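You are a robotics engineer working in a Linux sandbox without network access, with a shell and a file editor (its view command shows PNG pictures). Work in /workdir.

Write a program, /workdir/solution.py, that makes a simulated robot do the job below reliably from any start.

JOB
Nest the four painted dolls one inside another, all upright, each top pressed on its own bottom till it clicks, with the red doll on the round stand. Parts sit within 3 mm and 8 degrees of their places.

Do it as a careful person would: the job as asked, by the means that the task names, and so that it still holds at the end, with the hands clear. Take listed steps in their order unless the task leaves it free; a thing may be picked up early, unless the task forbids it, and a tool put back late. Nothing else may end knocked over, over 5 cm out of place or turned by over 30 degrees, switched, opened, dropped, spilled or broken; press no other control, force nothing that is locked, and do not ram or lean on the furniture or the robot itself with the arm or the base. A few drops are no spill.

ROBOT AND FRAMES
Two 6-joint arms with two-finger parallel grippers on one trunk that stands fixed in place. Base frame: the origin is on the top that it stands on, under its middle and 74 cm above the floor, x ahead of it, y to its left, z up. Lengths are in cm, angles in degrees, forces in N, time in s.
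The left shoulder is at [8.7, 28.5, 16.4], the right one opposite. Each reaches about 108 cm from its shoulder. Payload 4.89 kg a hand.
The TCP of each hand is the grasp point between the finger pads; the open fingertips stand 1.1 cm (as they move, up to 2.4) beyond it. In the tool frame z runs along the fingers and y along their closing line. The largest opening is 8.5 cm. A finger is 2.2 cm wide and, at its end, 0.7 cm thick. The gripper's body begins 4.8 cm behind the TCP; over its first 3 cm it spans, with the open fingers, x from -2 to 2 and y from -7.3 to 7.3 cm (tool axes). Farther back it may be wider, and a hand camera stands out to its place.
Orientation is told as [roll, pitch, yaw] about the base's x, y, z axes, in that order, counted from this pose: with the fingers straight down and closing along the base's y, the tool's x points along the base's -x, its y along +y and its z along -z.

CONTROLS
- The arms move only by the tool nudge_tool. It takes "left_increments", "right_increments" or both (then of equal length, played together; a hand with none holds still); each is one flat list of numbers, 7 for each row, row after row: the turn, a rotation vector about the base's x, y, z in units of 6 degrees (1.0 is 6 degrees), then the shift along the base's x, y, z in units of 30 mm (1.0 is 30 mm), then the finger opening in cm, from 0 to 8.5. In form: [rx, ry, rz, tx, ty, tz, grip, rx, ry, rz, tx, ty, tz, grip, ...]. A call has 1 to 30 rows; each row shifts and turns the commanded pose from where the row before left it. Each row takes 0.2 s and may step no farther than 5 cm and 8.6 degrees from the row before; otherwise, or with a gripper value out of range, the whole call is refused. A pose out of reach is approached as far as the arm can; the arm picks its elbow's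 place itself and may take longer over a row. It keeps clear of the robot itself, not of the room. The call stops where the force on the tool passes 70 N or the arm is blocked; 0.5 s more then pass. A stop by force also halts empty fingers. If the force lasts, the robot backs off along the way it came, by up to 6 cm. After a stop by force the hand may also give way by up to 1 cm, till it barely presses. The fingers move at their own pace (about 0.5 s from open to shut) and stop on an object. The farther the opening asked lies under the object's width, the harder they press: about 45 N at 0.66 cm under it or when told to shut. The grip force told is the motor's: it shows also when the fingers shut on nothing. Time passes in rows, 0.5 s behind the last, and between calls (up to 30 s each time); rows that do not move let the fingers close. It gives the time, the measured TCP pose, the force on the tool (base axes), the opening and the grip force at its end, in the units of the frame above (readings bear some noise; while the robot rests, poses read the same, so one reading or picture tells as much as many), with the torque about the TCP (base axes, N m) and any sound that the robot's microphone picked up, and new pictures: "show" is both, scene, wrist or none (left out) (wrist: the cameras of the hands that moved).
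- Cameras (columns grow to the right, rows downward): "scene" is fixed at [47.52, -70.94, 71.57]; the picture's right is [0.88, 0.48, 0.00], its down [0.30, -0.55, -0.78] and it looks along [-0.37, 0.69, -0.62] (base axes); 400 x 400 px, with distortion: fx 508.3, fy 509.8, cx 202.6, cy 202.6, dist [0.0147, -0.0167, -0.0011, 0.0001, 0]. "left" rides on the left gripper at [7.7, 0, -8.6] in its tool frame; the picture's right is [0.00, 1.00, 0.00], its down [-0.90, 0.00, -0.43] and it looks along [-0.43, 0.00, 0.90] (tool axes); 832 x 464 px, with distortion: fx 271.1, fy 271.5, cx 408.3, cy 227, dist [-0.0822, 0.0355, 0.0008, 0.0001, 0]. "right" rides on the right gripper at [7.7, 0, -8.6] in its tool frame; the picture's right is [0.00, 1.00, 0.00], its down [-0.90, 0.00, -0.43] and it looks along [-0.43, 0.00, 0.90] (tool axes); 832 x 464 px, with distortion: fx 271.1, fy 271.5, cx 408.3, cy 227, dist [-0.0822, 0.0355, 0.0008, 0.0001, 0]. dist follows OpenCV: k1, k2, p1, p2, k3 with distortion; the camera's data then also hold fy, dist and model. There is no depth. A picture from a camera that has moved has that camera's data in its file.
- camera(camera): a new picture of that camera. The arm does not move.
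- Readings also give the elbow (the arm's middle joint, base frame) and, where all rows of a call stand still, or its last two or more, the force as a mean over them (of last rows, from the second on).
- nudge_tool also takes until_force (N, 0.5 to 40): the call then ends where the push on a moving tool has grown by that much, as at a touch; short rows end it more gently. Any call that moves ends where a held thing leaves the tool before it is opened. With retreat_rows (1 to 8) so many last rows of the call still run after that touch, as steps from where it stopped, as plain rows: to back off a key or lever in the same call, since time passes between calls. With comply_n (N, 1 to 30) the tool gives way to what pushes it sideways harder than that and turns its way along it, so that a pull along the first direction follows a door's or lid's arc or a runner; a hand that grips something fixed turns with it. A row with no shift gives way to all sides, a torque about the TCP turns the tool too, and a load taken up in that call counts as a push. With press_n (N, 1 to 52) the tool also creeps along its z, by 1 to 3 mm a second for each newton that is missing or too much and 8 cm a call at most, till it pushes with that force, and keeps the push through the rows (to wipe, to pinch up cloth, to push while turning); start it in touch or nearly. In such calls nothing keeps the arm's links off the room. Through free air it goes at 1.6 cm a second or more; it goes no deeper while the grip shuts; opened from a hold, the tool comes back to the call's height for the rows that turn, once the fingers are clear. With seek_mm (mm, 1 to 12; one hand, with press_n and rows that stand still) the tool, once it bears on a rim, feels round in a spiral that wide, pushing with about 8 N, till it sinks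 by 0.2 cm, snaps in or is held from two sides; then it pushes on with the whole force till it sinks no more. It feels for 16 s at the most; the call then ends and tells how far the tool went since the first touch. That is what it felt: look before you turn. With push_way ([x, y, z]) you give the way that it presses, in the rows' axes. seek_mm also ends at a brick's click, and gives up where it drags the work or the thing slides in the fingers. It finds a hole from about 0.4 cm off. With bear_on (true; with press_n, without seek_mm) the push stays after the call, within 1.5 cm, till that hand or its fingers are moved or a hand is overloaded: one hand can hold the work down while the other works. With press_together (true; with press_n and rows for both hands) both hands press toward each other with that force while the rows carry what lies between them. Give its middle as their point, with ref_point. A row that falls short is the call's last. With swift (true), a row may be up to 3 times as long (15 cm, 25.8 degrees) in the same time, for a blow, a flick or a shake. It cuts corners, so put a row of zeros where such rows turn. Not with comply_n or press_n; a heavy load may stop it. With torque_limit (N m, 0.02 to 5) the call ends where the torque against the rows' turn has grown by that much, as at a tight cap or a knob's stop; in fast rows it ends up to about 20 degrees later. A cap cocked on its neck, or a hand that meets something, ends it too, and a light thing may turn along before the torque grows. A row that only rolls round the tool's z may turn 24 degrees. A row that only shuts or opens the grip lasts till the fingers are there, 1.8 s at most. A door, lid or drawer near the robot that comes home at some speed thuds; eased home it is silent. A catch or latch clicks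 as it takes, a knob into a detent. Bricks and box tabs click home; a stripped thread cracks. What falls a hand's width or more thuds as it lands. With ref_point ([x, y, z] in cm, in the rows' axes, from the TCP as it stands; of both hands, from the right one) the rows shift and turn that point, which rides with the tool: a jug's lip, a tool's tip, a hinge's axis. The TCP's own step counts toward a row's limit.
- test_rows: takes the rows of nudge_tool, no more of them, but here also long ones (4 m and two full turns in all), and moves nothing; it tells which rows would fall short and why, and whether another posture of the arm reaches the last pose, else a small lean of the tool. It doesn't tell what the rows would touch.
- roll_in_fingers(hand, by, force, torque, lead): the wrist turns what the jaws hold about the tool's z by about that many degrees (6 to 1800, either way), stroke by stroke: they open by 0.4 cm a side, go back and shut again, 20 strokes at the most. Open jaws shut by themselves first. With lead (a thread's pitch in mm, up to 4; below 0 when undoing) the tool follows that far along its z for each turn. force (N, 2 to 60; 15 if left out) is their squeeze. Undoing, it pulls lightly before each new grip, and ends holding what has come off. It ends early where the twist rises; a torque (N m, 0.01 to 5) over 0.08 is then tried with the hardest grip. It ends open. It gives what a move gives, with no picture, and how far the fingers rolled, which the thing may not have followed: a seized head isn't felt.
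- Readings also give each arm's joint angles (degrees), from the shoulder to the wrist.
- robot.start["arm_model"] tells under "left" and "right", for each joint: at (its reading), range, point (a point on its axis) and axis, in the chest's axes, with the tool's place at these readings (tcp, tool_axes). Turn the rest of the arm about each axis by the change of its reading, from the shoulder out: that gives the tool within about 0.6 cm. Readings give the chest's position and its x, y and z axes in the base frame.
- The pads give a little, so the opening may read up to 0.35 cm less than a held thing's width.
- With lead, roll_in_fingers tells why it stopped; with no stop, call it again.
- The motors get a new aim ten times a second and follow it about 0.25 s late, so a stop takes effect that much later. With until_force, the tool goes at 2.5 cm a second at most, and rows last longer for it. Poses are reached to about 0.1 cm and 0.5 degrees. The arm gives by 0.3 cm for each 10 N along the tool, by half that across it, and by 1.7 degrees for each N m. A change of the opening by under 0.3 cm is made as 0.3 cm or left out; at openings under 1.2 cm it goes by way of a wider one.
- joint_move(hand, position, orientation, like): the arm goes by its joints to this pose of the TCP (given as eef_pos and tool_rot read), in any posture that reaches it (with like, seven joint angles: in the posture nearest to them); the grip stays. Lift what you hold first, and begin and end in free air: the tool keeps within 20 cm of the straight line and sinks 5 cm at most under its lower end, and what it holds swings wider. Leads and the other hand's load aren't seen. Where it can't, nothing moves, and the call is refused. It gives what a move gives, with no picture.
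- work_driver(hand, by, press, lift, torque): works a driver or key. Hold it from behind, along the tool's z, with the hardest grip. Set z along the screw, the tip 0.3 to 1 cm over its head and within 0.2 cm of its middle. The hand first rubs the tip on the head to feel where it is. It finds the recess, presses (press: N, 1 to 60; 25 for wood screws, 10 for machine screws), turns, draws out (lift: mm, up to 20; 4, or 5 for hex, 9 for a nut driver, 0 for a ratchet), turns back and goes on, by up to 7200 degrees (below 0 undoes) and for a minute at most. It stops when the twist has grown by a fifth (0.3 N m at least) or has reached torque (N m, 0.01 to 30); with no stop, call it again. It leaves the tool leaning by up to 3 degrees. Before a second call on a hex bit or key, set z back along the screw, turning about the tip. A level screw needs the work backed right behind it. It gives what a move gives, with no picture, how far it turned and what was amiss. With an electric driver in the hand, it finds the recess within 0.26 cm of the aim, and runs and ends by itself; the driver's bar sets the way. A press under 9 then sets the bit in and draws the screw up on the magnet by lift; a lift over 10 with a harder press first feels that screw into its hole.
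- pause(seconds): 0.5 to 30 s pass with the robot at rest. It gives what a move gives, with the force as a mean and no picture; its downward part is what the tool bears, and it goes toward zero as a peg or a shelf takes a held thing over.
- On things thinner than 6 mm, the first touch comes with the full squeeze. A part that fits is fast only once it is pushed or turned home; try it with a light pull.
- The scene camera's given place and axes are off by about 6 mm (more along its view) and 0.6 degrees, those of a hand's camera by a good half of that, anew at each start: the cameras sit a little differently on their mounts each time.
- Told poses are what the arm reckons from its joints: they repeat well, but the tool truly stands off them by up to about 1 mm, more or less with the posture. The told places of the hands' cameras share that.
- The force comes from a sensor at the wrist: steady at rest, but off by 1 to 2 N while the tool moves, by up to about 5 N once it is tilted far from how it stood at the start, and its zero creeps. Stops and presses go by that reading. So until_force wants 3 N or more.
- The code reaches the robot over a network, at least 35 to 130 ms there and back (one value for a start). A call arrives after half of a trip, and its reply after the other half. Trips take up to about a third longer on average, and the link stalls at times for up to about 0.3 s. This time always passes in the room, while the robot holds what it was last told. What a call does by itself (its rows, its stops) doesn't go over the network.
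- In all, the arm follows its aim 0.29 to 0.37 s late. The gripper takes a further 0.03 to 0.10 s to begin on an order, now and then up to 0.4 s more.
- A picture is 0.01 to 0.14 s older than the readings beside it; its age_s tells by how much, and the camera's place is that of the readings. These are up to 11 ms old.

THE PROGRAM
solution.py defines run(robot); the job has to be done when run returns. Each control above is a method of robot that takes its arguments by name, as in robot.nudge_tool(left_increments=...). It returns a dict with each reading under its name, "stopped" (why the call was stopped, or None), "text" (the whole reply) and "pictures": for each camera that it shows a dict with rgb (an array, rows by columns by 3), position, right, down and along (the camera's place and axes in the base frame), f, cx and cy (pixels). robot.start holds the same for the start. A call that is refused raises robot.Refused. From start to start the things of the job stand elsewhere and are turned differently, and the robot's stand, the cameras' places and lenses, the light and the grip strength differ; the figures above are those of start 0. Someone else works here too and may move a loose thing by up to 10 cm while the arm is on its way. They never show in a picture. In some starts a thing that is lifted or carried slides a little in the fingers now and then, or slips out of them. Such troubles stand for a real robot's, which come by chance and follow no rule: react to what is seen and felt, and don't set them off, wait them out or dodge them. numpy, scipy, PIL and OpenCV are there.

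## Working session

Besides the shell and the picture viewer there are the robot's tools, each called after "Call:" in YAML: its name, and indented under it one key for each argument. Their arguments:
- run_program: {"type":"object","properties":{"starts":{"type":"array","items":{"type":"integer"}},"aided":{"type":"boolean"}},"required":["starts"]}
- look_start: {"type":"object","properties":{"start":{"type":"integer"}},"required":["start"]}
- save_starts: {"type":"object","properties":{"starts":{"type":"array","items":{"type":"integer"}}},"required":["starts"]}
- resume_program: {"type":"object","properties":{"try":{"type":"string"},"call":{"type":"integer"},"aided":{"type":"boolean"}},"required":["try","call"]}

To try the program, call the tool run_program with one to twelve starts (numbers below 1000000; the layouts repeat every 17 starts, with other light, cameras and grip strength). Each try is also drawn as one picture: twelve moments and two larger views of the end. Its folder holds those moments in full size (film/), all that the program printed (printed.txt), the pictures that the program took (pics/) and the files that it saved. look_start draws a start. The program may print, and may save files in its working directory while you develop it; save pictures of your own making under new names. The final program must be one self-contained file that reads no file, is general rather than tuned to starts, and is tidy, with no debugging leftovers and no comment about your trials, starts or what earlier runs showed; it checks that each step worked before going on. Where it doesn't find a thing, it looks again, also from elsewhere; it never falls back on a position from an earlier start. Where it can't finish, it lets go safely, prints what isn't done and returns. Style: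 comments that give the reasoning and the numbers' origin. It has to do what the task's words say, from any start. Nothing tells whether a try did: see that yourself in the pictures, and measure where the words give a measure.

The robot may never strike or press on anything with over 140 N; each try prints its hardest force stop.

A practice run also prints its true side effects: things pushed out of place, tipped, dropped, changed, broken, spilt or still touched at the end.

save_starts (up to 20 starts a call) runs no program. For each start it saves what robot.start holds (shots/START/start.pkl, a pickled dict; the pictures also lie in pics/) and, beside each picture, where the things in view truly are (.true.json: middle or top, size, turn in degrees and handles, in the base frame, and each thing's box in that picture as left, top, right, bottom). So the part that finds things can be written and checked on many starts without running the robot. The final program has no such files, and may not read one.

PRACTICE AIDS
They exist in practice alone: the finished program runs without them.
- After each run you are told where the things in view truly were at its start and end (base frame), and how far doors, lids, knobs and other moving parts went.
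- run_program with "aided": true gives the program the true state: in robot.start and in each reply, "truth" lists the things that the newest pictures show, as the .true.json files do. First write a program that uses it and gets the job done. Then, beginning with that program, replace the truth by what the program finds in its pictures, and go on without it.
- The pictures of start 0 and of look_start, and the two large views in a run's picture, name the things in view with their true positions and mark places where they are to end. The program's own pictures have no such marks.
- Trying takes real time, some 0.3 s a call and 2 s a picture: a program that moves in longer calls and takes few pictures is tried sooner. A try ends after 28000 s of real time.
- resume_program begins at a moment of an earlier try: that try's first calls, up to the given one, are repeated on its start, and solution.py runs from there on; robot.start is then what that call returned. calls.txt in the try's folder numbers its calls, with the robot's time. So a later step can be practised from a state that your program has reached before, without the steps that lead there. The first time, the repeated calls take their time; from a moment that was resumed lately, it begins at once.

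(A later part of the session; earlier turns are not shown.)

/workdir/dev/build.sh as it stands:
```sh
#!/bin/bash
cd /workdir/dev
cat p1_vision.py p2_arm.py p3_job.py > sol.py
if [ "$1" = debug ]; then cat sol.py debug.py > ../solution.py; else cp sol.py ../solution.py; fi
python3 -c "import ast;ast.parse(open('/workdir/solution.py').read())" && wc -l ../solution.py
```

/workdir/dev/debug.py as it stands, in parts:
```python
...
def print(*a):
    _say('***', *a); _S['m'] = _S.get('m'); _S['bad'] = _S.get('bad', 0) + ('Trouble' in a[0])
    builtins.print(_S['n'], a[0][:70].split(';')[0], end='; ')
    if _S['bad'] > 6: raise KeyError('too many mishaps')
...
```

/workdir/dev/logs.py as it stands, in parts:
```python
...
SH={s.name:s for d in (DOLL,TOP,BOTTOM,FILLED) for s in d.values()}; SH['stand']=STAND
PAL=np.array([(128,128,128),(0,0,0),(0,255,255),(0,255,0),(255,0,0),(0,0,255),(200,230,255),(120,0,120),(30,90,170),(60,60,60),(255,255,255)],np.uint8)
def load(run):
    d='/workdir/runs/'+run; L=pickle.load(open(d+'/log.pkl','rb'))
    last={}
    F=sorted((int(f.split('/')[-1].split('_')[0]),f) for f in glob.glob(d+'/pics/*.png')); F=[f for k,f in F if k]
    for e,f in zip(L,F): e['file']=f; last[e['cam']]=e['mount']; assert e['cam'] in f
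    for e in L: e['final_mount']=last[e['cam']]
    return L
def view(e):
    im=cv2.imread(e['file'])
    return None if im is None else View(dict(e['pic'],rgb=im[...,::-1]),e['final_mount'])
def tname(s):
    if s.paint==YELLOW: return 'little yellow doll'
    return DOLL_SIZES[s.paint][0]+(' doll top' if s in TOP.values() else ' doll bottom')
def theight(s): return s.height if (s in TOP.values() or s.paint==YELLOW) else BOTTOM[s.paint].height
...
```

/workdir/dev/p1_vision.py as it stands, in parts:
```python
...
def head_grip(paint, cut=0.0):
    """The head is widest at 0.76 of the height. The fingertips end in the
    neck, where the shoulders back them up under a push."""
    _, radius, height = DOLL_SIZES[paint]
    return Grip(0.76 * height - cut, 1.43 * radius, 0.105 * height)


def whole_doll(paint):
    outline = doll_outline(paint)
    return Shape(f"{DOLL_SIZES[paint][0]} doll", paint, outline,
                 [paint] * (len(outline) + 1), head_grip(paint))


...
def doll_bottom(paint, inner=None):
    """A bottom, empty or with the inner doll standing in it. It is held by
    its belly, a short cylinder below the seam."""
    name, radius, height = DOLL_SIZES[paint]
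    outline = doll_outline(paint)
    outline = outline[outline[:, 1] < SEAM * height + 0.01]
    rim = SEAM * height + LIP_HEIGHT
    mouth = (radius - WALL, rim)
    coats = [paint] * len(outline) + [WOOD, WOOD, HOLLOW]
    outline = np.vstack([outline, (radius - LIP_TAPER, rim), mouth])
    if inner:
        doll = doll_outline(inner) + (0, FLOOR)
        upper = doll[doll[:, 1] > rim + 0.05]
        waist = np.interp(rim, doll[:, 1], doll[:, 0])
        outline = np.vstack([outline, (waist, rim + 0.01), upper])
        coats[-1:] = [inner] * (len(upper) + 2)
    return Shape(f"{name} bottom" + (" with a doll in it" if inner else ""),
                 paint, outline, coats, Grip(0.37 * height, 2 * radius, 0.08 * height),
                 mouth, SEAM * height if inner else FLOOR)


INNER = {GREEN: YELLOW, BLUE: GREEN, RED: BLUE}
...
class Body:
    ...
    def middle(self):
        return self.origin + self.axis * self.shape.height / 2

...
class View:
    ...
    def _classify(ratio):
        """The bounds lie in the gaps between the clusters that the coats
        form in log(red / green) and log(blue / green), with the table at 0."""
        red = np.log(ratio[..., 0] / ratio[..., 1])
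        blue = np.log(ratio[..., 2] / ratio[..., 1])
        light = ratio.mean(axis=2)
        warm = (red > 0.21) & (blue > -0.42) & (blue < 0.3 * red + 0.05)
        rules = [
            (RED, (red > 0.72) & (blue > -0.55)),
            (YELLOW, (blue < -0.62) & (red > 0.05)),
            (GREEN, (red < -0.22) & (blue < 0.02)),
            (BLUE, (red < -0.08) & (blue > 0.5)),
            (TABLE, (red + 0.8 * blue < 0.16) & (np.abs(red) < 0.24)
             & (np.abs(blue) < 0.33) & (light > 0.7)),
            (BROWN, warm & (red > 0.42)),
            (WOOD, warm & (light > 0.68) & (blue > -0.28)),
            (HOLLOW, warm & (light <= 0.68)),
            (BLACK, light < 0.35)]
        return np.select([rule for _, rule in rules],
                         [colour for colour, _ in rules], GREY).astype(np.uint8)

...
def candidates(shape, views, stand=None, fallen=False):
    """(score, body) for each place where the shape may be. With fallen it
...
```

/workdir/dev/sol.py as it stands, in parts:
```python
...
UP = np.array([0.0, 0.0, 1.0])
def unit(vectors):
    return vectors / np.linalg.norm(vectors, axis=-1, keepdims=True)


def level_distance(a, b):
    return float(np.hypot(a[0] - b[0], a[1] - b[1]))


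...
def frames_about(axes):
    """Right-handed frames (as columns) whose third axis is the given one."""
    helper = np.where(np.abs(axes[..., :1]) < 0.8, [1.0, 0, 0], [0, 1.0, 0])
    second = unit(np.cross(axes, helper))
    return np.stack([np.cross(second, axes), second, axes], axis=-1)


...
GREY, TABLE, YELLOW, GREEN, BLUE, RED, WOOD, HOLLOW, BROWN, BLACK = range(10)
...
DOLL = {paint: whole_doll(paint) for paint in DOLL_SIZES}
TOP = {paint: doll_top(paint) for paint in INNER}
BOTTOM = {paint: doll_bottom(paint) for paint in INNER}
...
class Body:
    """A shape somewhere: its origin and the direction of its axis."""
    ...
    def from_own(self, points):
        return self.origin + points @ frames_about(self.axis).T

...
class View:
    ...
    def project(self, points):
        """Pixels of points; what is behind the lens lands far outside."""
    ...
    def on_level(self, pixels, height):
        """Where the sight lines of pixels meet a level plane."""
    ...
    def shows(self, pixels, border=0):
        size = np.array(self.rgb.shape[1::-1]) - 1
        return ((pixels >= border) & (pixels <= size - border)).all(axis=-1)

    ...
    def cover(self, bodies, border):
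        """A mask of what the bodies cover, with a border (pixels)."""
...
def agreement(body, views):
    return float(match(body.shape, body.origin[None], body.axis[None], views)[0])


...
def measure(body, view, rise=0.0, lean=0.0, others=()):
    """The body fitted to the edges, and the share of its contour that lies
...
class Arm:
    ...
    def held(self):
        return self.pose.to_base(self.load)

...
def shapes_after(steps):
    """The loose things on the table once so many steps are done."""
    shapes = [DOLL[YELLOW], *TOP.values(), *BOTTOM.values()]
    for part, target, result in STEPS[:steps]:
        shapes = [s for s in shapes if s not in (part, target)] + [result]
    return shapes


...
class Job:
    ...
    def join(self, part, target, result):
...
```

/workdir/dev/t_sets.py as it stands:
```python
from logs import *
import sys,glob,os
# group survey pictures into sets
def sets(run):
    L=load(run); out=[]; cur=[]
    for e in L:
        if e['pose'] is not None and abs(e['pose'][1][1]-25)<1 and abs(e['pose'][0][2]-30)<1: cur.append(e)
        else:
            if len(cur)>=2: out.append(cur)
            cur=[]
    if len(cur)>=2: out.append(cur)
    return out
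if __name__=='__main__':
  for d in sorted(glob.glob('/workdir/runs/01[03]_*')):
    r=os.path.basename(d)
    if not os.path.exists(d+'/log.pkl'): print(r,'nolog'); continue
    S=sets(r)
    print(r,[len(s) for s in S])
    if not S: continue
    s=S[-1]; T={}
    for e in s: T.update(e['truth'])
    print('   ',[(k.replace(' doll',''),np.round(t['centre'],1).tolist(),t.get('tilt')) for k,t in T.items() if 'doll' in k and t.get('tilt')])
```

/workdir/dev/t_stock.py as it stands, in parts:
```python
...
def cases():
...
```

View /workdir/pics/v1.png

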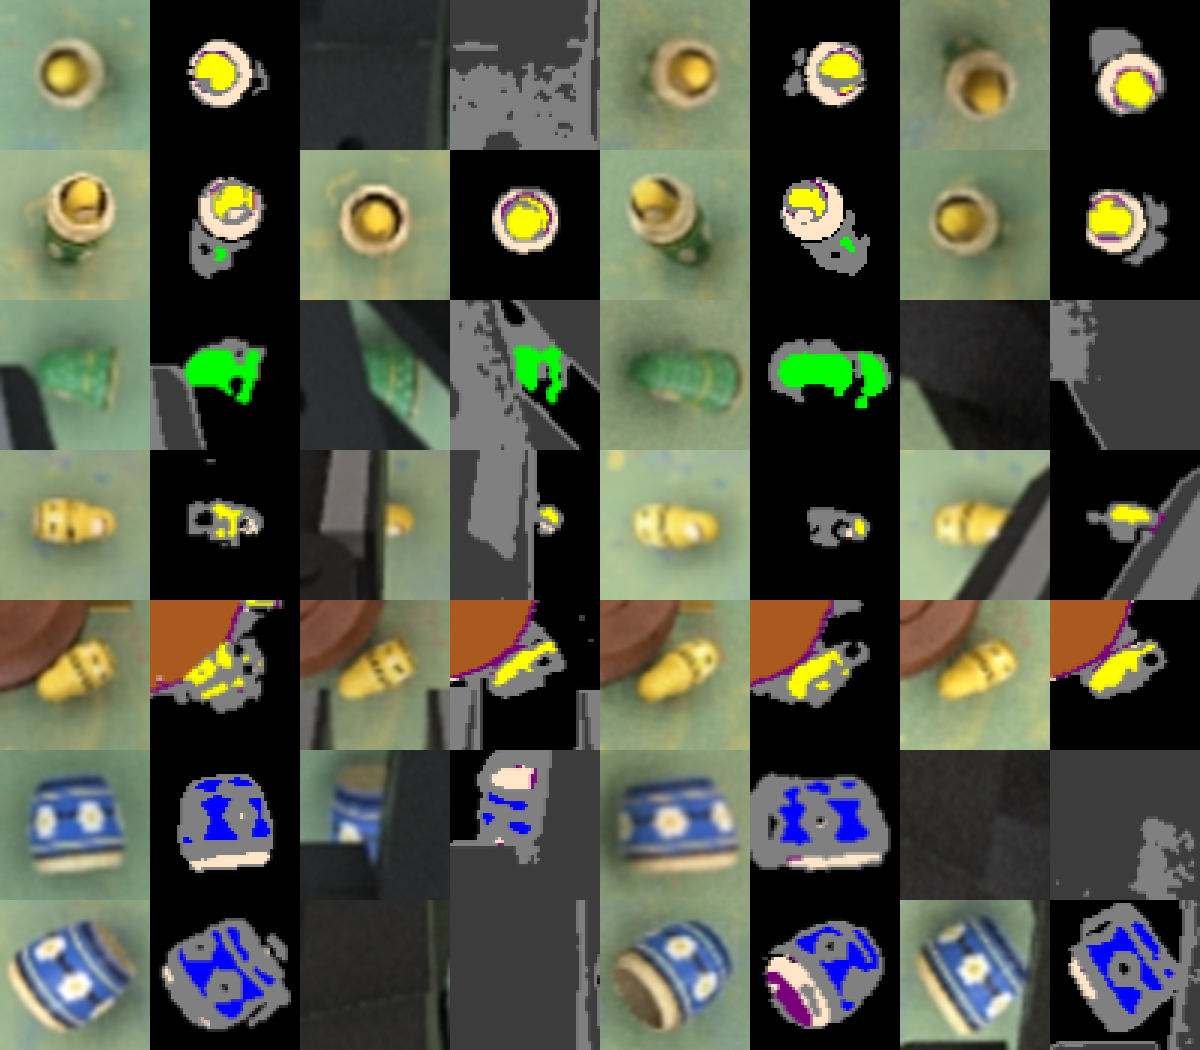

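```bash
cd /workdir/dev; cat > t_col.py <<'E'
from t_stock import *
import matplotlib
E
python3 -c "import matplotlib; print(matplotlib.__version__)"; cat > t_col.py <<'E'
from t_stock import *
import pickle
C=cases()
def true_bodies(T):
    out=[]
    for k,t in T.items():
        if 'doll' not in k: continue
        p={'yellow':YELLOW,'green':GREEN,'blue':BLUE,'red':RED}[[w for w in k.split() if w in('yellow','green','blue','red')][0]]
        s=DOLL[YELLOW] if p==YELLOW else TOP[p] if 'top' in k else BOTTOM[p]
        out.append((s,t))
    return out
S={}
for c in C:
    V=[view(e) for e in c['E']]
    B=[]
    tb=true_bodies(c['T'])
    for s,t in tb:
        if t['tilt']>10:
            best=None
            for h in range(0,360,15):
                ti=np.radians(t['tilt']); ax=np.array([np.cos(np.radians(h))*np.sin(ti),np.sin(np.radians(h))*np.sin(ti),np.cos(ti)])
                b=Body(s,np.array(t['centre'])-ax*s.height/2,ax)
                q=sum(measure(b,v,lean=1.0)[1] for v in V if v.shows(v.project(b.middle),20))+3*agreement(b,V)
                if best is None or q>best[0]: best=(q,b,h)
            print(c['run'],s.name,t,best[0],best[2]); B.append((best[1],'lying'))
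        elif sum(level_distance(t['centre'],u['centre'])<1 for _,u in tb)==1:
            B.append((Body(s,np.array(t['centre'])-UP*s.height/2),'up'))
    for v in V:
        sm=(cv2.GaussianBlur(v.rgb,(0,0),0.7)+4)/v.table_colour
        F=np.dstack([np.log(sm[...,0]/sm[...,1]),np.log(sm[...,2]/sm[...,1]),np.log(sm.mean(2))])
        ok=np.zeros(F.shape[:2],bool); ok[:270]=True; ok[:,:60]=False; ok[:,-60:]=False
        for b,kind in B:
            P=b.from_own(b.shape.spots); N=b.shape.spot_normals@frames_about(b.axis).T
            vis=((unit(v.eye-P)*N).sum(1)>0.45); px=v.project(P); vis&=v.shows(px,2)
            u,w=np.rint(px[vis]).astype(int).T; k=ok[w,u]
            for coat in b.shape.coats:
                m=k&(b.shape.spot_coats[vis]==coat)
                S.setdefault((coat,kind),[]).append(F[w[m],u[m]])
        cov=v.cover([b for b,_ in B]+[c['stand']]+[Body(s,np.array(t['centre'])-UP*s.height/2) for s,t in tb],4)
        w,u=np.mgrid[0:270:2,60:770:2].reshape(2,-1); x,y,_=v.on_level(np.column_stack([u,w]),0).T
        m=(x>14)&(x<56)&(abs(y)<32)&~cov[w,u]&(np.hypot(x-c['stand'].origin[0],y-c['stand'].origin[1])>8)
        S.setdefault((TABLE,'up'),[]).append(F[w[m],u[m]])
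S={k:np.vstack(x) for k,x in S.items()}; pickle.dump(S,open('/tmp/col.pkl','wb'))
names='GREY TABLE YELLOW GREEN BLUE RED WOOD HOLLOW BROWN BLACK'.split()
tiles=[]
for k in sorted(S):
    X=S[k]; row=[]
    for a,b,ra,rb in ((0,1,(-1,1.5),(-1.5,1.2)),(2,1,(-1.5,1),(-1.5,1.2))):
        H,_,_=np.histogram2d(X[:,b],X[:,a],bins=(135,125),range=(rb,ra)); H=np.log1p(H)/np.log1p(H.max()+1)
        im=cv2.applyColorMap((H[::-1]*255).astype(np.uint8),cv2.COLORMAP_INFERNO); im=cv2.resize(im,None,fx=1.6,fy=1.6,interpolation=0)
        for g in np.arange(-1.5,1.6,0.5):
            cv2.line(im,(int((g-ra[0])*80),0),(int((g-ra[0])*80),215),(160,160,160) if g==0 else (60,60,60)); cv2.line(im,(0,int((rb[1]-g)*80)),(199,int((rb[1]-g)*80)),(160,160,160) if g==0 else (60,60,60))
        cv2.putText(im,f'{names[k[0]]} {k[1]} {"rb" if a==0 else "lb"}',(2,12),0,0.4,(255,255,255)); row.append(im)
    tiles.append(np.hstack(row))
while len(tiles)%3: tiles.append(tiles[0]*0)
cv2.imwrite('/workdir/pics/v2.png',np.vstack([np.hstack(tiles[i:i+3]) for i in range(0,len(tiles),3)]))
E
time python3 t_col.py
```

```text
010_start10 green top {'name': 'green doll top', 'centre': [51.2, 24.8, 1.3], 'size': [3.3, 3.3, 3.8], 'yaw': -94.0, 'tilt': 103, 'foot_top_z': [-0.8, 3.4]} 2.943077889090037 270
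010_start3 yellow doll {'name': 'little yellow doll', 'centre': [32.6, -12.5, 1.0], 'size': [2.1, 2.1, 4.0], 'yaw': -4.0, 'tilt': 93, 'foot_top_z': [-0.5, 2.6]} 2.5293128986679836 90
010_start6 yellow doll {'name': 'little yellow doll', 'centre': [25.4, 9.7, 1.0], 'size': [2.1, 2.1, 4.0], 'yaw': 31.0, 'tilt': 93, 'foot_top_z': [-0.4, 2.4]} 3.9435800946848074 300
013_start10 blue bottom {'name': 'blue doll bottom', 'centre': [45.8, 19.3, 2.2], 'size': [4.6, 4.6, 4.4], 'yaw': 113.0, 'tilt': 85, 'foot_top_z': [-0.8, 5.2]} 3.2633315713991204 0
013_start4 yellow doll {'name': 'little yellow doll', 'centre': [44.2, -12.5, 1.0], 'size': [2.1, 2.1, 4.0], 'yaw': 156.0, 'tilt': 93, 'foot_top_z': [-0.5, 2.6]} 1.7462564685468278 255
013_start6 blue bottom {'name': 'blue doll bottom', 'centre': [42.2, -2.8, 2.2], 'size': [4.6, 4.6, 4.4], 'yaw': -147.0, 'tilt': 85, 'foot_top_z': [-0.3, 4.7]} 3.1201149212572403 300Traceback (most recent call last):
  File "<string>", line 1, in <module>
    import matplotlib; print(matplotlib.__version__)
    ^^^^^^^^^^^^^^^^^
ModuleNotFoundError: No module named 'matplotlib'

real	0m17.417s
user	0m17.245s
sys	0m0.316s
```

View /workdir/pics/v2.png

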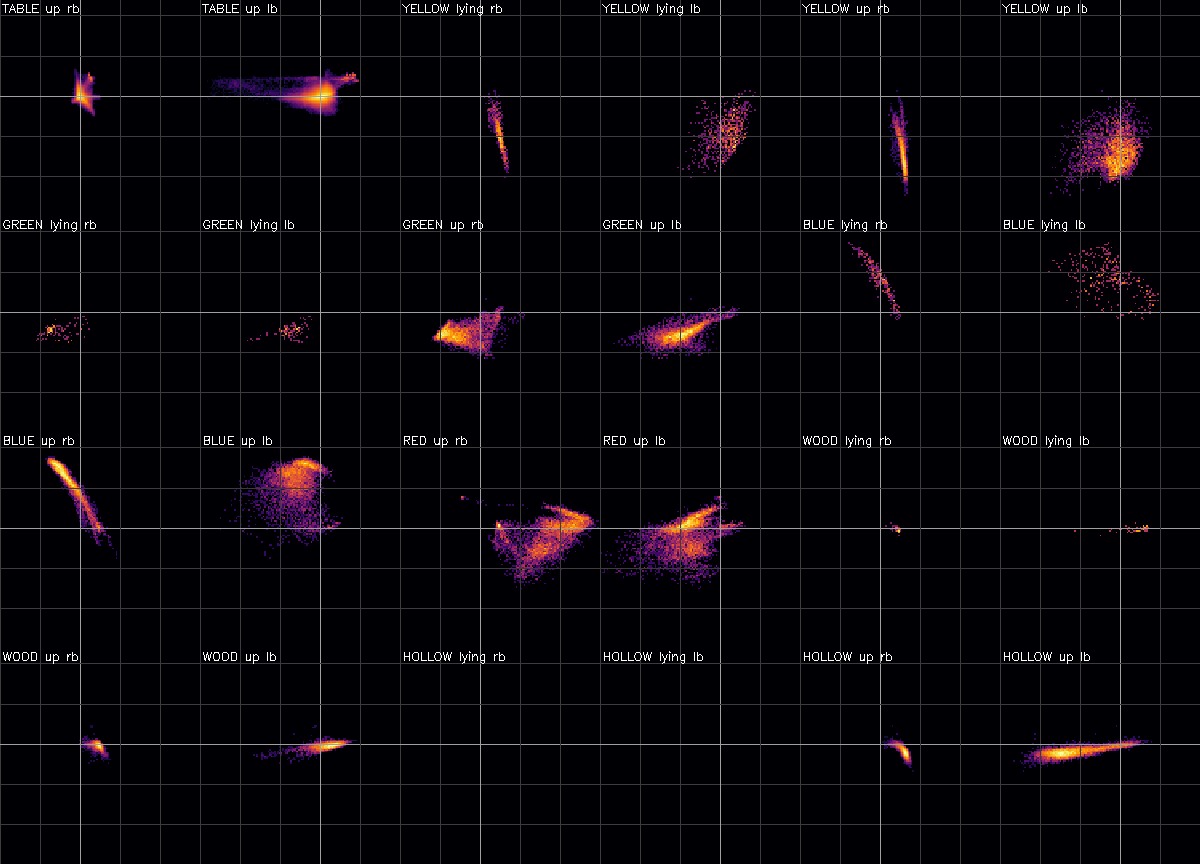

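```bash
cd /workdir/dev; python3 - <<'E'
import re
s=open('p1_vision.py').read()
old=s[s.index("        warm = (red > 0.21)"):s.index("        return np.select")]
new='''        warm = (red > 0.19) & (blue > -0.42) & (blue < 0.3 * red + 0.05)
        rules = [
            (RED, (red > 0.72) & (blue > -0.55)),
            (YELLOW, (blue < np.where(light > 0.85, -0.28, -0.45)) & (red > 0.12)),
            (GREEN, (red < -0.16) & (blue < 0.0)),
            (BLUE, (red < 0.02) & (blue > 0.36)),
            (TABLE, (np.hypot(red, 0.7 * blue) < 0.13) & (light > 0.7)),
            (BROWN, warm & (red > 0.42)),
            (WOOD, warm & (light > 0.68) & (blue > -0.15)),
            (HOLLOW, warm & (light <= 0.68)),
            (BLACK, light < 0.35)]
'''
s=s.replace(old,new)
s=s.replace('''                 [paint] * (len(outline) + 1), head_grip(paint))''','''                 [WOOD if paint in INNER else paint] + [paint] * len(outline), head_grip(paint))''')
s=s.replace("coats = [paint] * len(outline) + [WOOD, WOOD, HOLLOW]","coats = [WOOD] + [paint] * (len(outline) - 1) + [WOOD, WOOD, HOLLOW]")
open('p1_vision.py','w').write(s)
E
./build.sh debug; cat > t_score.py <<'E'
from t_stock import *
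import multiprocessing as mp
def truth_shapes(T):
    P={'yellow':YELLOW,'green':GREEN,'blue':BLUE,'red':RED}
    g=lambda n:T[n]['centre']
    names=['little yellow doll','green doll bottom','green doll top','blue doll bottom','blue doll top','red doll bottom','red doll top']
    steps=0
    for a,b in (('little yellow doll','green doll bottom'),('green doll top','green doll bottom'),('green doll bottom','blue doll bottom'),('blue doll top','blue doll bottom'),('blue doll bottom','red doll bottom'),('red doll top','red doll bottom')):
        if level_distance(g(a),g(b))<1 or (steps in(1,3) and T[b]['tilt']>20 and T[a]['tilt']>20 and level_distance(g(a),g(b))<6): steps+=1
        else: break
    return steps,{s:T[tname(s)] for s in shapes_after(steps)}
def one(i):
    c=C[i]; V=[view(e) for e in c['E']]; steps,TS=truth_shapes(c['T']); t0=time.process_time()
    out=f"{c['run']} {c['n']} stage {steps}:"
    allsh={s for k in range(min(steps+1,6)+1) for s in shapes_after(k)}
    for s in sorted(allsh,key=lambda s:(s.paint,s.name)):
        en=candidates(s,V,c['stand'],True)
        def istrue(b): 
            t=TS.get(s)
            return t is not None and level_distance(b.origin+b.axis*theight(s)/2,t['centre'])<0.8 and abs(b.tilt-t['tilt'])<20
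        tr=max([x for x,b in en if istrue(b)],default=-9); fa=max([(x,b) for x,b in en if not istrue(b)],default=(-9,None),key=lambda x:x[0])
        nm=''.join(w[0] for w in s.name.split()[:3])
        if s in TS:
            out+=f" {nm}={tr:.2f}"+('L' if TS[s]['tilt']>20 else '')
            if fa[0]>tr-0.25: out+=f"[!{fa[0]:.2f}@{fa[1].middle[:2].round().astype(int).tolist()} t{fa[1].tilt:.0f}]" if fa[1] else '[none]'
        elif fa[0]>0.25: out+=f" ({nm} {fa[0]:.2f}@{fa[1].middle[:2].round().astype(int).tolist()} t{fa[1].tilt:.0f})"
    return out+f" | {time.process_time()-t0:.0f}s"
C=cases()
if __name__=='__main__':
    with mp.Pool() as p:
        for o in p.imap(one,range(len(C))): print(o,flush=True)
E
nproc; export OMP_NUM_THREADS=1; time python3 t_score.py
```

```text
1492 ../solution.py
2
010_start1 75 stage 0: yd=0.75[!0.58@[14, -74] t71] gb=0.39[!0.62@[35, 77] t96] (gbw 0.25@[29, 28] t88) gt=0.66[!0.48@[29, 28] t97] bb=0.60[!0.78@[-1, -65] t95] bt=0.88[!0.86@[-1, -65] t92] rb=0.60[!0.64@[15, 74] t105] rt=0.63[!0.38@[35, 20] t103] | 38s
010_start1 232 stage 3: (gb 0.58@[35, 77] t101) (bb 0.78@[-3, -65] t73) bbw=0.39[!0.67@[-3, 65] t60] (bd 0.81@[-2, 64] t118) bt=0.88[!0.86@[-2, -65] t93] rb=0.61[!0.72@[14, 74] t99] rt=0.56[!0.34@[35, 20] t109] | 49s
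010_start10 74 stage 0: yd=0.86[!0.74@[14, -70] t69] gb=0.54[!0.36@[30, 30] t86] (gbw 0.46@[14, -70] t79) gt=0.68[!0.48@[30, 30] t100] bb=0.60[!0.78@[-3, -64] t95] bt=0.81[!0.91@[-2, -65] t105] rb=0.53[!0.52@[36, 76] t103] rt=0.69[!0.48@[29, 20] t102] | 34s
010_start10 166 stage 1: (yd 0.78@[14, -71] t77) (gb 0.64@[35, 78] t94) gbw=0.41[!0.56@[14, -71] t85] (gd 0.36@[51, 24] t61) gt=0.58L[!0.49@[51, 25] t0] bb=0.51[!0.78@[-3, -64] t97] bt=0.86[!0.90@[-2, -65] t101] rb=0.53[!0.52@[35, 77] t100] rt=0.70[!0.48@[29, 20] t102] | 40s
010_start11 75 stage 0: yd=0.84 gb=0.49 gt=0.57 bb=0.54[!0.78@[-2, -64] t93] bt=0.76[!0.91@[-2, -65] t105] rb=0.51[!0.46@[38, 24] t78] rt=0.75[!0.57@[37, 23] t101] | 33s
010_start12 74 stage 0: yd=0.85 gb=0.50[!0.55@[35, 76] t107] gt=0.63[!0.39@[40, 20] t100] bb=0.57[!0.81@[-2, -66] t0] bt=0.66[!0.89@[-2, -65] t65] rb=0.54[!0.42@[35, 74] t94] rt=0.57 | 35s
010_start3 75 stage 0: yd=0.83 gb=0.38[!0.40@[66, 76] t111] (gbw 0.26@[32, 17] t93) gt=0.54[!0.33@[31, 17] t93] bb=0.57[!0.78@[-3, 66] t74] bt=0.77[!0.90@[-2, 67] t101] rb=0.50[!0.32@[45, 16] t85] rt=0.62[!0.37@[45, 16] t99] | 32s
010_start3 149 stage 0: yd=0.51L[!0.30@[33, -12] t0] gb=0.38[!0.32@[32, 17] t85] (gbw 0.26@[32, 17] t93) gt=0.50[!0.27@[32, 17] t91] bb=0.56[!0.79@[-15, -32] t102] bt=0.77[!0.91@[-3, 67] t104] rb=0.48[!0.30@[45, 16] t85] rt=0.60[!0.37@[45, 16] t102] | 33s
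010_start4 74 stage 0: yd=0.82 gb=0.54 gt=0.71 bb=0.58[!0.75@[-3, -64] t98] bt=0.80[!0.87@[-2, -65] t101] rb=0.60[!0.38@[36, 26] t76] rt=0.70[!0.49@[36, 25] t103] | 32s
010_start4 306 stage 4: (gb 0.27@[66, 75] t112) (bb 0.71@[-5, -64] t100) (bbw 0.76@[-2, -65] t49) bd=0.71[!0.80@[-1, 65] t120] (bt 0.87@[-2, 65] t116) rb=0.57[!0.60@[66, 76] t101] (rbw 0.48@[-1, 64] t68) rt=0.80[!0.57@[36, 25] t103] | 39s
010_start4 553 stage 4: (bb 0.79@[-16, 34] t93) (bbw 0.80@[-2, -65] t46) bd=0.53[!0.77@[-3, -64] t0] (bt 0.87@[-3, -65] t120) rb=0.57[!0.56@[65, 76] t102] (rbw 0.47@[-1, 63] t60) rt=0.67[!0.48@[36, 25] t104] | 38s
010_start4 1075 stage 4: (gb 0.27@[65, 75] t104) (bb 0.75@[-4, -64] t100) (bbw 0.80@[-2, -65] t46) bd=0.55[!0.75@[-2, -64] t0] (bt 0.88@[-1, -65] t107) rb=0.61[!0.45@[36, 26] t80] (rbw 0.49@[-1, -64] t71) rt=0.79[!0.57@[36, 25] t106] | 35s
010_start5 74 stage 0: yd=0.88 gb=0.44[!0.47@[33, 76] t106] gt=0.42[!0.24@[42, 27] t102] bb=0.55[!0.75@[-3, -64] t99] bt=0.84[!0.88@[-3, -65] t103] rb=0.54[!0.41@[34, 73] t106] rt=0.64[!0.40@[30, 18] t104] | 28s
010_start5 522 stage 0: yd=0.85 gb=0.40[!0.46@[34, 75] t107] gt=0.52[!0.32@[42, 27] t103] bb=0.54[!0.77@[-3, -64] t97] bt=0.74[!0.91@[-2, -65] t105] rb=0.55[!0.46@[34, 74] t96] rt=0.64 | 25s
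010_start6 75 stage 0: yd=0.84[!0.59@[5, 11] t61] gb=0.47[!0.28@[32, 75] t101] gt=0.74 bb=0.59[!0.78@[-3, -64] t97] bt=0.70[!0.90@[-2, -65] t102] rb=0.56[!0.47@[32, 74] t102] rt=0.50[!0.38@[20, 35] t116] | 28s
010_start6 151 stage 0: yd=0.85 gb=0.51[!0.28@[32, 75] t104] gt=0.73 bb=0.58[!0.78@[-2, -65] t94] bt=0.71[!0.87@[-2, 66] t118] rb=0.56[!0.49@[31, 75] t100] rt=0.51[!0.38@[20, 36] t105] | 27s
010_start6 247 stage 0: yd=0.90L gb=0.46[!0.26@[33, -3] t87] gt=0.63 bb=0.56[!0.76@[-2, -65] t94] bt=0.72[!0.90@[-2, -65] t103] rb=0.56 rt=0.52[!0.37@[20, 36] t106] | 29s
010_start7 74 stage 0: yd=0.72[!0.69@[68, 73] t102] gb=0.54[!0.62@[8, -28] t77] (gbw 0.43@[9, -29] t92) gt=0.89[!0.69@[8, -27] t81] bb=0.63[!0.82@[-3, -65] t91] bt=0.90[!0.91@[-5, -65] t96] rb=0.51[!0.51@[62, -74] t95] rt=0.66[!0.45@[42, -22] t103] | 37s
010_start7 275 stage 1: (yd 0.77@[68, 74] t71) (gb 0.61@[8, -28] t75) gbw=0.52[!0.42@[8, -29] t76] (gd 0.62@[9, -27] t57) gt=0.90[!0.72@[9, -27] t75] bb=0.64[!0.85@[-5, -66] t0] bt=0.90[!0.89@[-4, -65] t94] rb=0.55[!0.44@[41, -74] t96] rt=0.61[!0.44@[42, -22] t104] | 38s
010_start8 74 stage 0: yd=0.83 gb=0.49[!0.54@[64, 74] t109] gt=0.55 bb=0.57[!0.78@[-3, -65] t74] bt=0.59[!0.90@[-3, -65] t103] rb=0.50[!0.59@[64, 74] t99] rt=0.69[!0.48@[28, 21] t102] | 30s
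010_start9 75 stage 0: yd=0.63 gb=0.50[!0.59@[35, 76] t98] gt=0.62 bb=0.64[!0.84@[-2, -67] t0] bt=0.90[!0.89@[-1, 66] t108] rb=0.59[!0.44@[36, 73] t97] rt=0.83 | 28s
013_start10 74 stage 0: yd=0.85[!0.72@[13, -71] t83] gb=0.56[!0.70@[35, 77] t89] (gbw 0.41@[14, -71] t69) gt=0.67[!0.48@[30, 30] t102] bb=0.59[!0.80@[-3, -64] t95] bt=0.82[!0.87@[-2, -65] t103] rb=0.52[!0.54@[36, 77] t97] rt=0.70[!0.48@[28, 20] t103] | 31s
013_start10 331 stage 0: yd=0.78[!0.75@[14, -71] t0] gb=0.54[!0.65@[35, 77] t100] (gbw 0.46@[14, -71] t75) gt=0.67[!0.47@[21, 29] t103] bb=0.42L[!0.79@[-3, -64] t95] bt=0.86[!0.87@[-2, -65] t102] rb=0.52[!0.51@[36, 77] t102] rt=0.59 | 33s
013_start3 75 stage 0: yd=0.83 gb=0.42[!0.33@[32, 17] t88] gt=0.52[!0.30@[32, 17] t103] bb=0.58[!0.77@[-2, 66] t95] bt=0.78[!0.90@[-2, 66] t100] rb=0.48[!0.31@[46, 16] t83] rt=0.61[!0.37@[45, 16] t102] | 28s
013_start4 74 stage 0: yd=0.84 gb=0.52[!0.28@[43, 2] t87] gt=0.71 bb=0.59[!0.79@[-3, -64] t95] bt=0.81[!0.90@[-2, -65] t67] rb=0.58[!0.36@[36, 26] t80] rt=0.68[!0.48@[36, 25] t105] | 33s
013_start4 346 stage 0: yd=0.57L[!0.33@[44, -12] t0] gb=0.50[!0.31@[43, 2] t89] gt=0.71 bb=0.61[!0.76@[-16, 34] t92] bt=0.72[!0.88@[-2, -65] t126] rb=0.58[!0.45@[36, 26] t76] rt=0.79[!0.56@[36, 25] t103] | 35s
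013_start6 80 stage 0: yd=0.82 gb=0.47[!0.58@[31, 76] t99] gt=0.74 bb=0.61[!0.77@[-1, -65] t94] bt=0.71[!0.88@[-2, 66] t115] rb=0.58[!0.48@[31, 75] t96] rt=0.59[!0.44@[20, 36] t114] | 33s
013_start6 397 stage 0: yd=0.82[!0.61@[5, 11] t62] gb=0.48[!0.25@[32, 74] t104] gt=0.62 bb=0.56L[!0.78@[-3, -65] t95] bt=0.71[!0.88@[-1, -65] t95] rb=0.57[!0.49@[32, 75] t98] rt=0.59[!0.44@[20, 35] t115] | 29s
real	7m59.781s
user	15m36.777s
sys	0m0.262s
```

```bash
cd /workdir/dev; cat > t_view.py <<'E'
from t_stock import *
C={(c['run'],c['n']):c for c in cases()}
rows=[]
for k in (('010_start3',149),('010_start6',75)):
    c=C[k]
    for e in c['E'][1::2]:
        v=view(e); rows.append(np.hstack([v.rgb[...,::-1].astype(np.uint8),PAL[v.colours]]))
        sm=(cv2.GaussianBlur(v.rgb,(0,0),0.7)+4)/v.table_colour
        F=np.dstack([np.log(sm[...,0]/sm[...,1]),np.log(sm[...,2]/sm[...,1]),np.log(sm.mean(2))])
        n,lab,st,mid=cv2.connectedComponentsWithStats((v.colours==BLUE).astype(np.uint8))
        for i in range(1,n):
            if st[i,4]>60: print(k,e['cam'],mid[i].round(),v.on_level(mid[i],3)[0,:2].round(),st[i,4],np.percentile(F[lab==i],[10,50,90],axis=0).T.round(2).tolist())
cv2.imwrite('/workdir/pics/v1.png',cv2.resize(np.vstack(rows),None,fx=0.8,fy=0.8,interpolation=cv2.INTER_AREA))
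E
python3 t_view.py
```

```text
('010_start3', 149) right [27. 64.] [ -3. -64.] 6676 [[-0.21, -0.19, -0.16], [0.39, 0.4, 0.41], [0.08, 0.23, 0.37]]
('010_start3', 149) right [266.  19.] [-10. -31.] 1057 [[-0.23, -0.21, -0.18], [0.37, 0.39, 0.4], [0.0, 0.1, 0.19]]
('010_start3', 149) right [792. 182.] [15. 44.] 7084 [[-0.24, -0.22, -0.19], [0.38, 0.4, 0.41], [-0.07, 0.01, 0.04]]
('010_start3', 149) right [469. 252.] [25. -2.] 569 [[-0.35, -0.18, -0.04], [0.45, 0.67, 0.84], [-0.38, -0.23, -0.04]]
('010_start3', 149) left [557.  16.] [-10.  31.] 974 [[-0.24, -0.22, -0.19], [0.37, 0.39, 0.4], [-0.04, 0.03, 0.11]]
('010_start3', 149) left [809.  57.] [-2. 65.] 4883 [[-0.22, -0.21, -0.17], [0.38, 0.39, 0.4], [-0.09, 0.05, 0.11]]
('010_start3', 149) left [  4. 152.] [ 11. -46.] 120 [[-0.19, -0.18, -0.18], [0.36, 0.36, 0.36], [0.11, 0.13, 0.14]]
('010_start3', 149) left [332. 254.] [25. -1.] 677 [[-0.34, -0.16, -0.04], [0.42, 0.59, 0.8], [-0.44, -0.3, -0.09]]
('010_start6', 75) right [21. 60.] [ -2. -63.] 4856 [[-0.22, -0.2, -0.17], [0.38, 0.4, 0.41], [-0.04, 0.13, 0.19]]
('010_start6', 75) right [262.  19.] [ -9. -31.] 1082 [[-0.24, -0.22, -0.18], [0.37, 0.39, 0.4], [-0.07, 0.01, 0.11]]
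('010_start6', 75) right [788. 186.] [15. 45.] 7646 [[-0.24, -0.23, -0.2], [0.37, 0.39, 0.4], [-0.09, -0.04, -0.01]]
('010_start6', 75) right [312. 156.] [ 11. -23.] 561 [[-0.34, -0.21, -0.05], [0.45, 0.68, 0.82], [-0.35, -0.2, -0.06]]
('010_start6', 75) left [553.  22.] [-9. 31.] 1304 [[-0.24, -0.23, -0.18], [0.37, 0.4, 0.41], [-0.1, -0.01, 0.07]]
('010_start6', 75) left [804.  63.] [-2. 64.] 6453 [[-0.23, -0.2, -0.16], [0.4, 0.41, 0.42], [-0.16, 0.04, 0.11]]
('010_start6', 75) left [182. 161.] [ 11. -23.] 701 [[-0.28, -0.17, -0.04], [0.42, 0.63, 0.8], [-0.45, -0.23, -0.09]]
('010_start6', 75) left [ 29. 188.] [ 15. -44.] 3991 [[-0.24, -0.23, -0.21], [0.36, 0.37, 0.38], [-0.05, -0.01, 0.02]]
```

View /workdir/pics/v1.png

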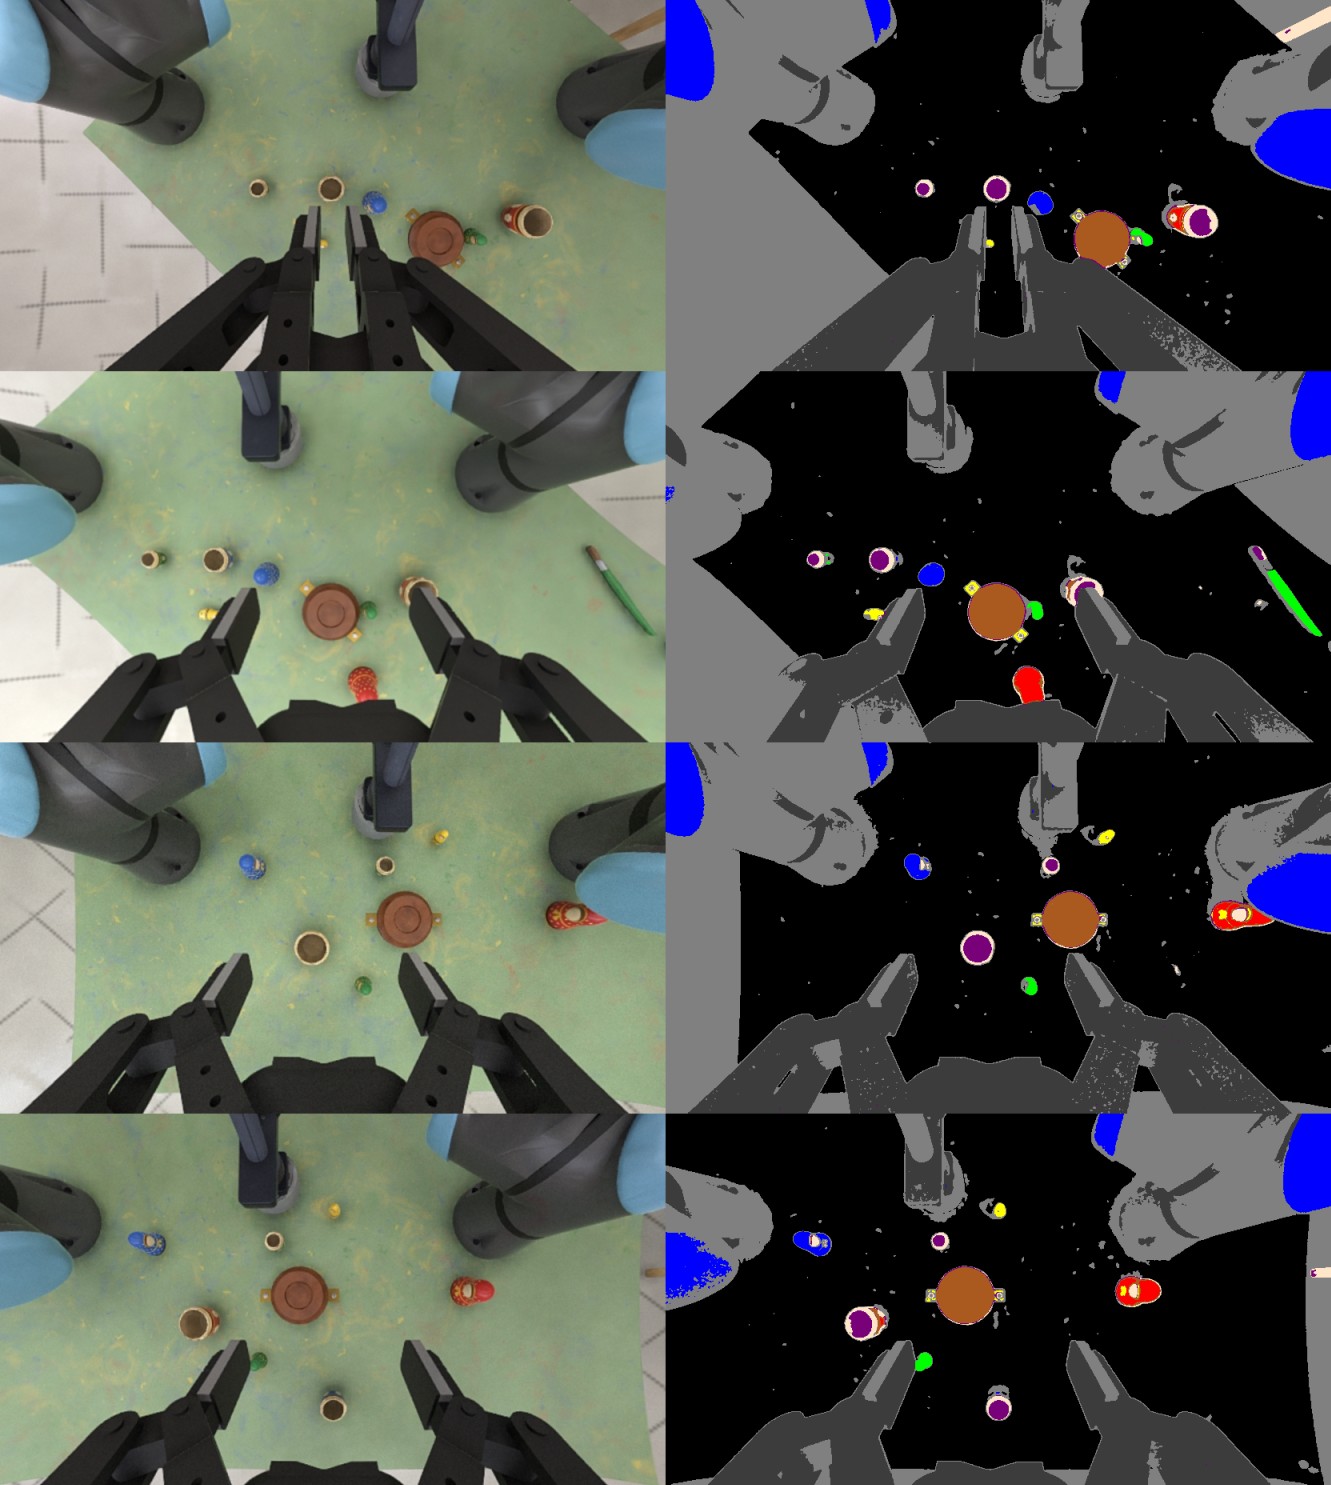

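```bash
cd /workdir/dev; cat > t_mov.py <<'E'
from logs import *
import os
for d in sorted(glob.glob('/workdir/runs/0[01][0-9]_*')):
    r=os.path.basename(d)
    if r[:3] not in('009','010','013') or not os.path.exists(d+'/log.pkl'): continue
    L=pickle.load(open(d+'/log.pkl','rb')); last={}; held=set(); ev=[]
    for i,e in enumerate(L):
        if e['load']: held.add(tname(SH[e['load'][0]]))
        for k,t in e['truth'].items():
            if k in last:
                dd=np.linalg.norm(np.array(t['centre'][:2])-last[k][0][:2])
                if dd>1.0 and k not in held and t['foot_top_z'][0]<0.1 and not t.get('tilt'):
                    p=last[k][1]
                    ev.append(f"{k}: n {p['n']}-{e['n']} {last[k][0][:2]}->{t['centre'][:2]} d={dd:.1f} tcp {p['pose'][0].round()}->{e['pose'][0].round()} load {e['load'] and e['load'][0]}")
            last[k]=(np.array(t['centre']),e)
    print(r,len(L)); [print('    ',x) for x in ev[:8]]
E
python3 t_mov.py; grep -h heard /workdir/runs/01[03]_*/debug.txt | awk '{print $4,$5,$6,$7,$8,$9,$10,$11,$12,$13}' | cut -c1-60 | sed 's/\[.*//' | sort | uniq -c | sort -rn | head
```

```text
009_start16 62
009_start2 68
010_start0 8
010_start1 286
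010_start10 220
010_start11 288
010_start12 288
010_start3 354
010_start4 301
010_start5 295
010_start6 219
010_start7 202
010_start8 283
     green doll top: n 136-146 [39.1 24.8]->[31.7, 30.6] d=9.4 tcp [ 30. -20.  11.]->[39. 25. 10.] load None
010_start9 21
013_start10 62
     green doll top: n 122-130 [30.4 30.5]->[20.9, 29.8] d=9.5 tcp [ 41. -23.  18.]->[30. 30. 10.] load None
013_start3 63
013_start4 66
     blue doll top: n 93-101 [29.9 -1.4]->[36.3, -5.3] d=7.5 tcp [24. 10. 30.]->[30. -1. 11.] load None
013_start6 64
      7 snap stopped stopped in row 6 (left hand): the force
      4 snap stopped stopped in row 5 (left hand): the force
      2 None stopped stopped in row 9 (left hand): the held
      2 None stopped stopped in row 3 (left hand): the held
      2 None stopped stopped in row 10 (left hand): the held
      1 snap stopped stopped in row 6 (right hand): the force
      1 None stopped stopped in row 9 (right hand): the held
      1 None stopped stopped in row 8 (left hand): the held
      1 None stopped stopped in row 4 (left hand): the held
      1 None stopped stopped in row 2 (left hand): the held
```

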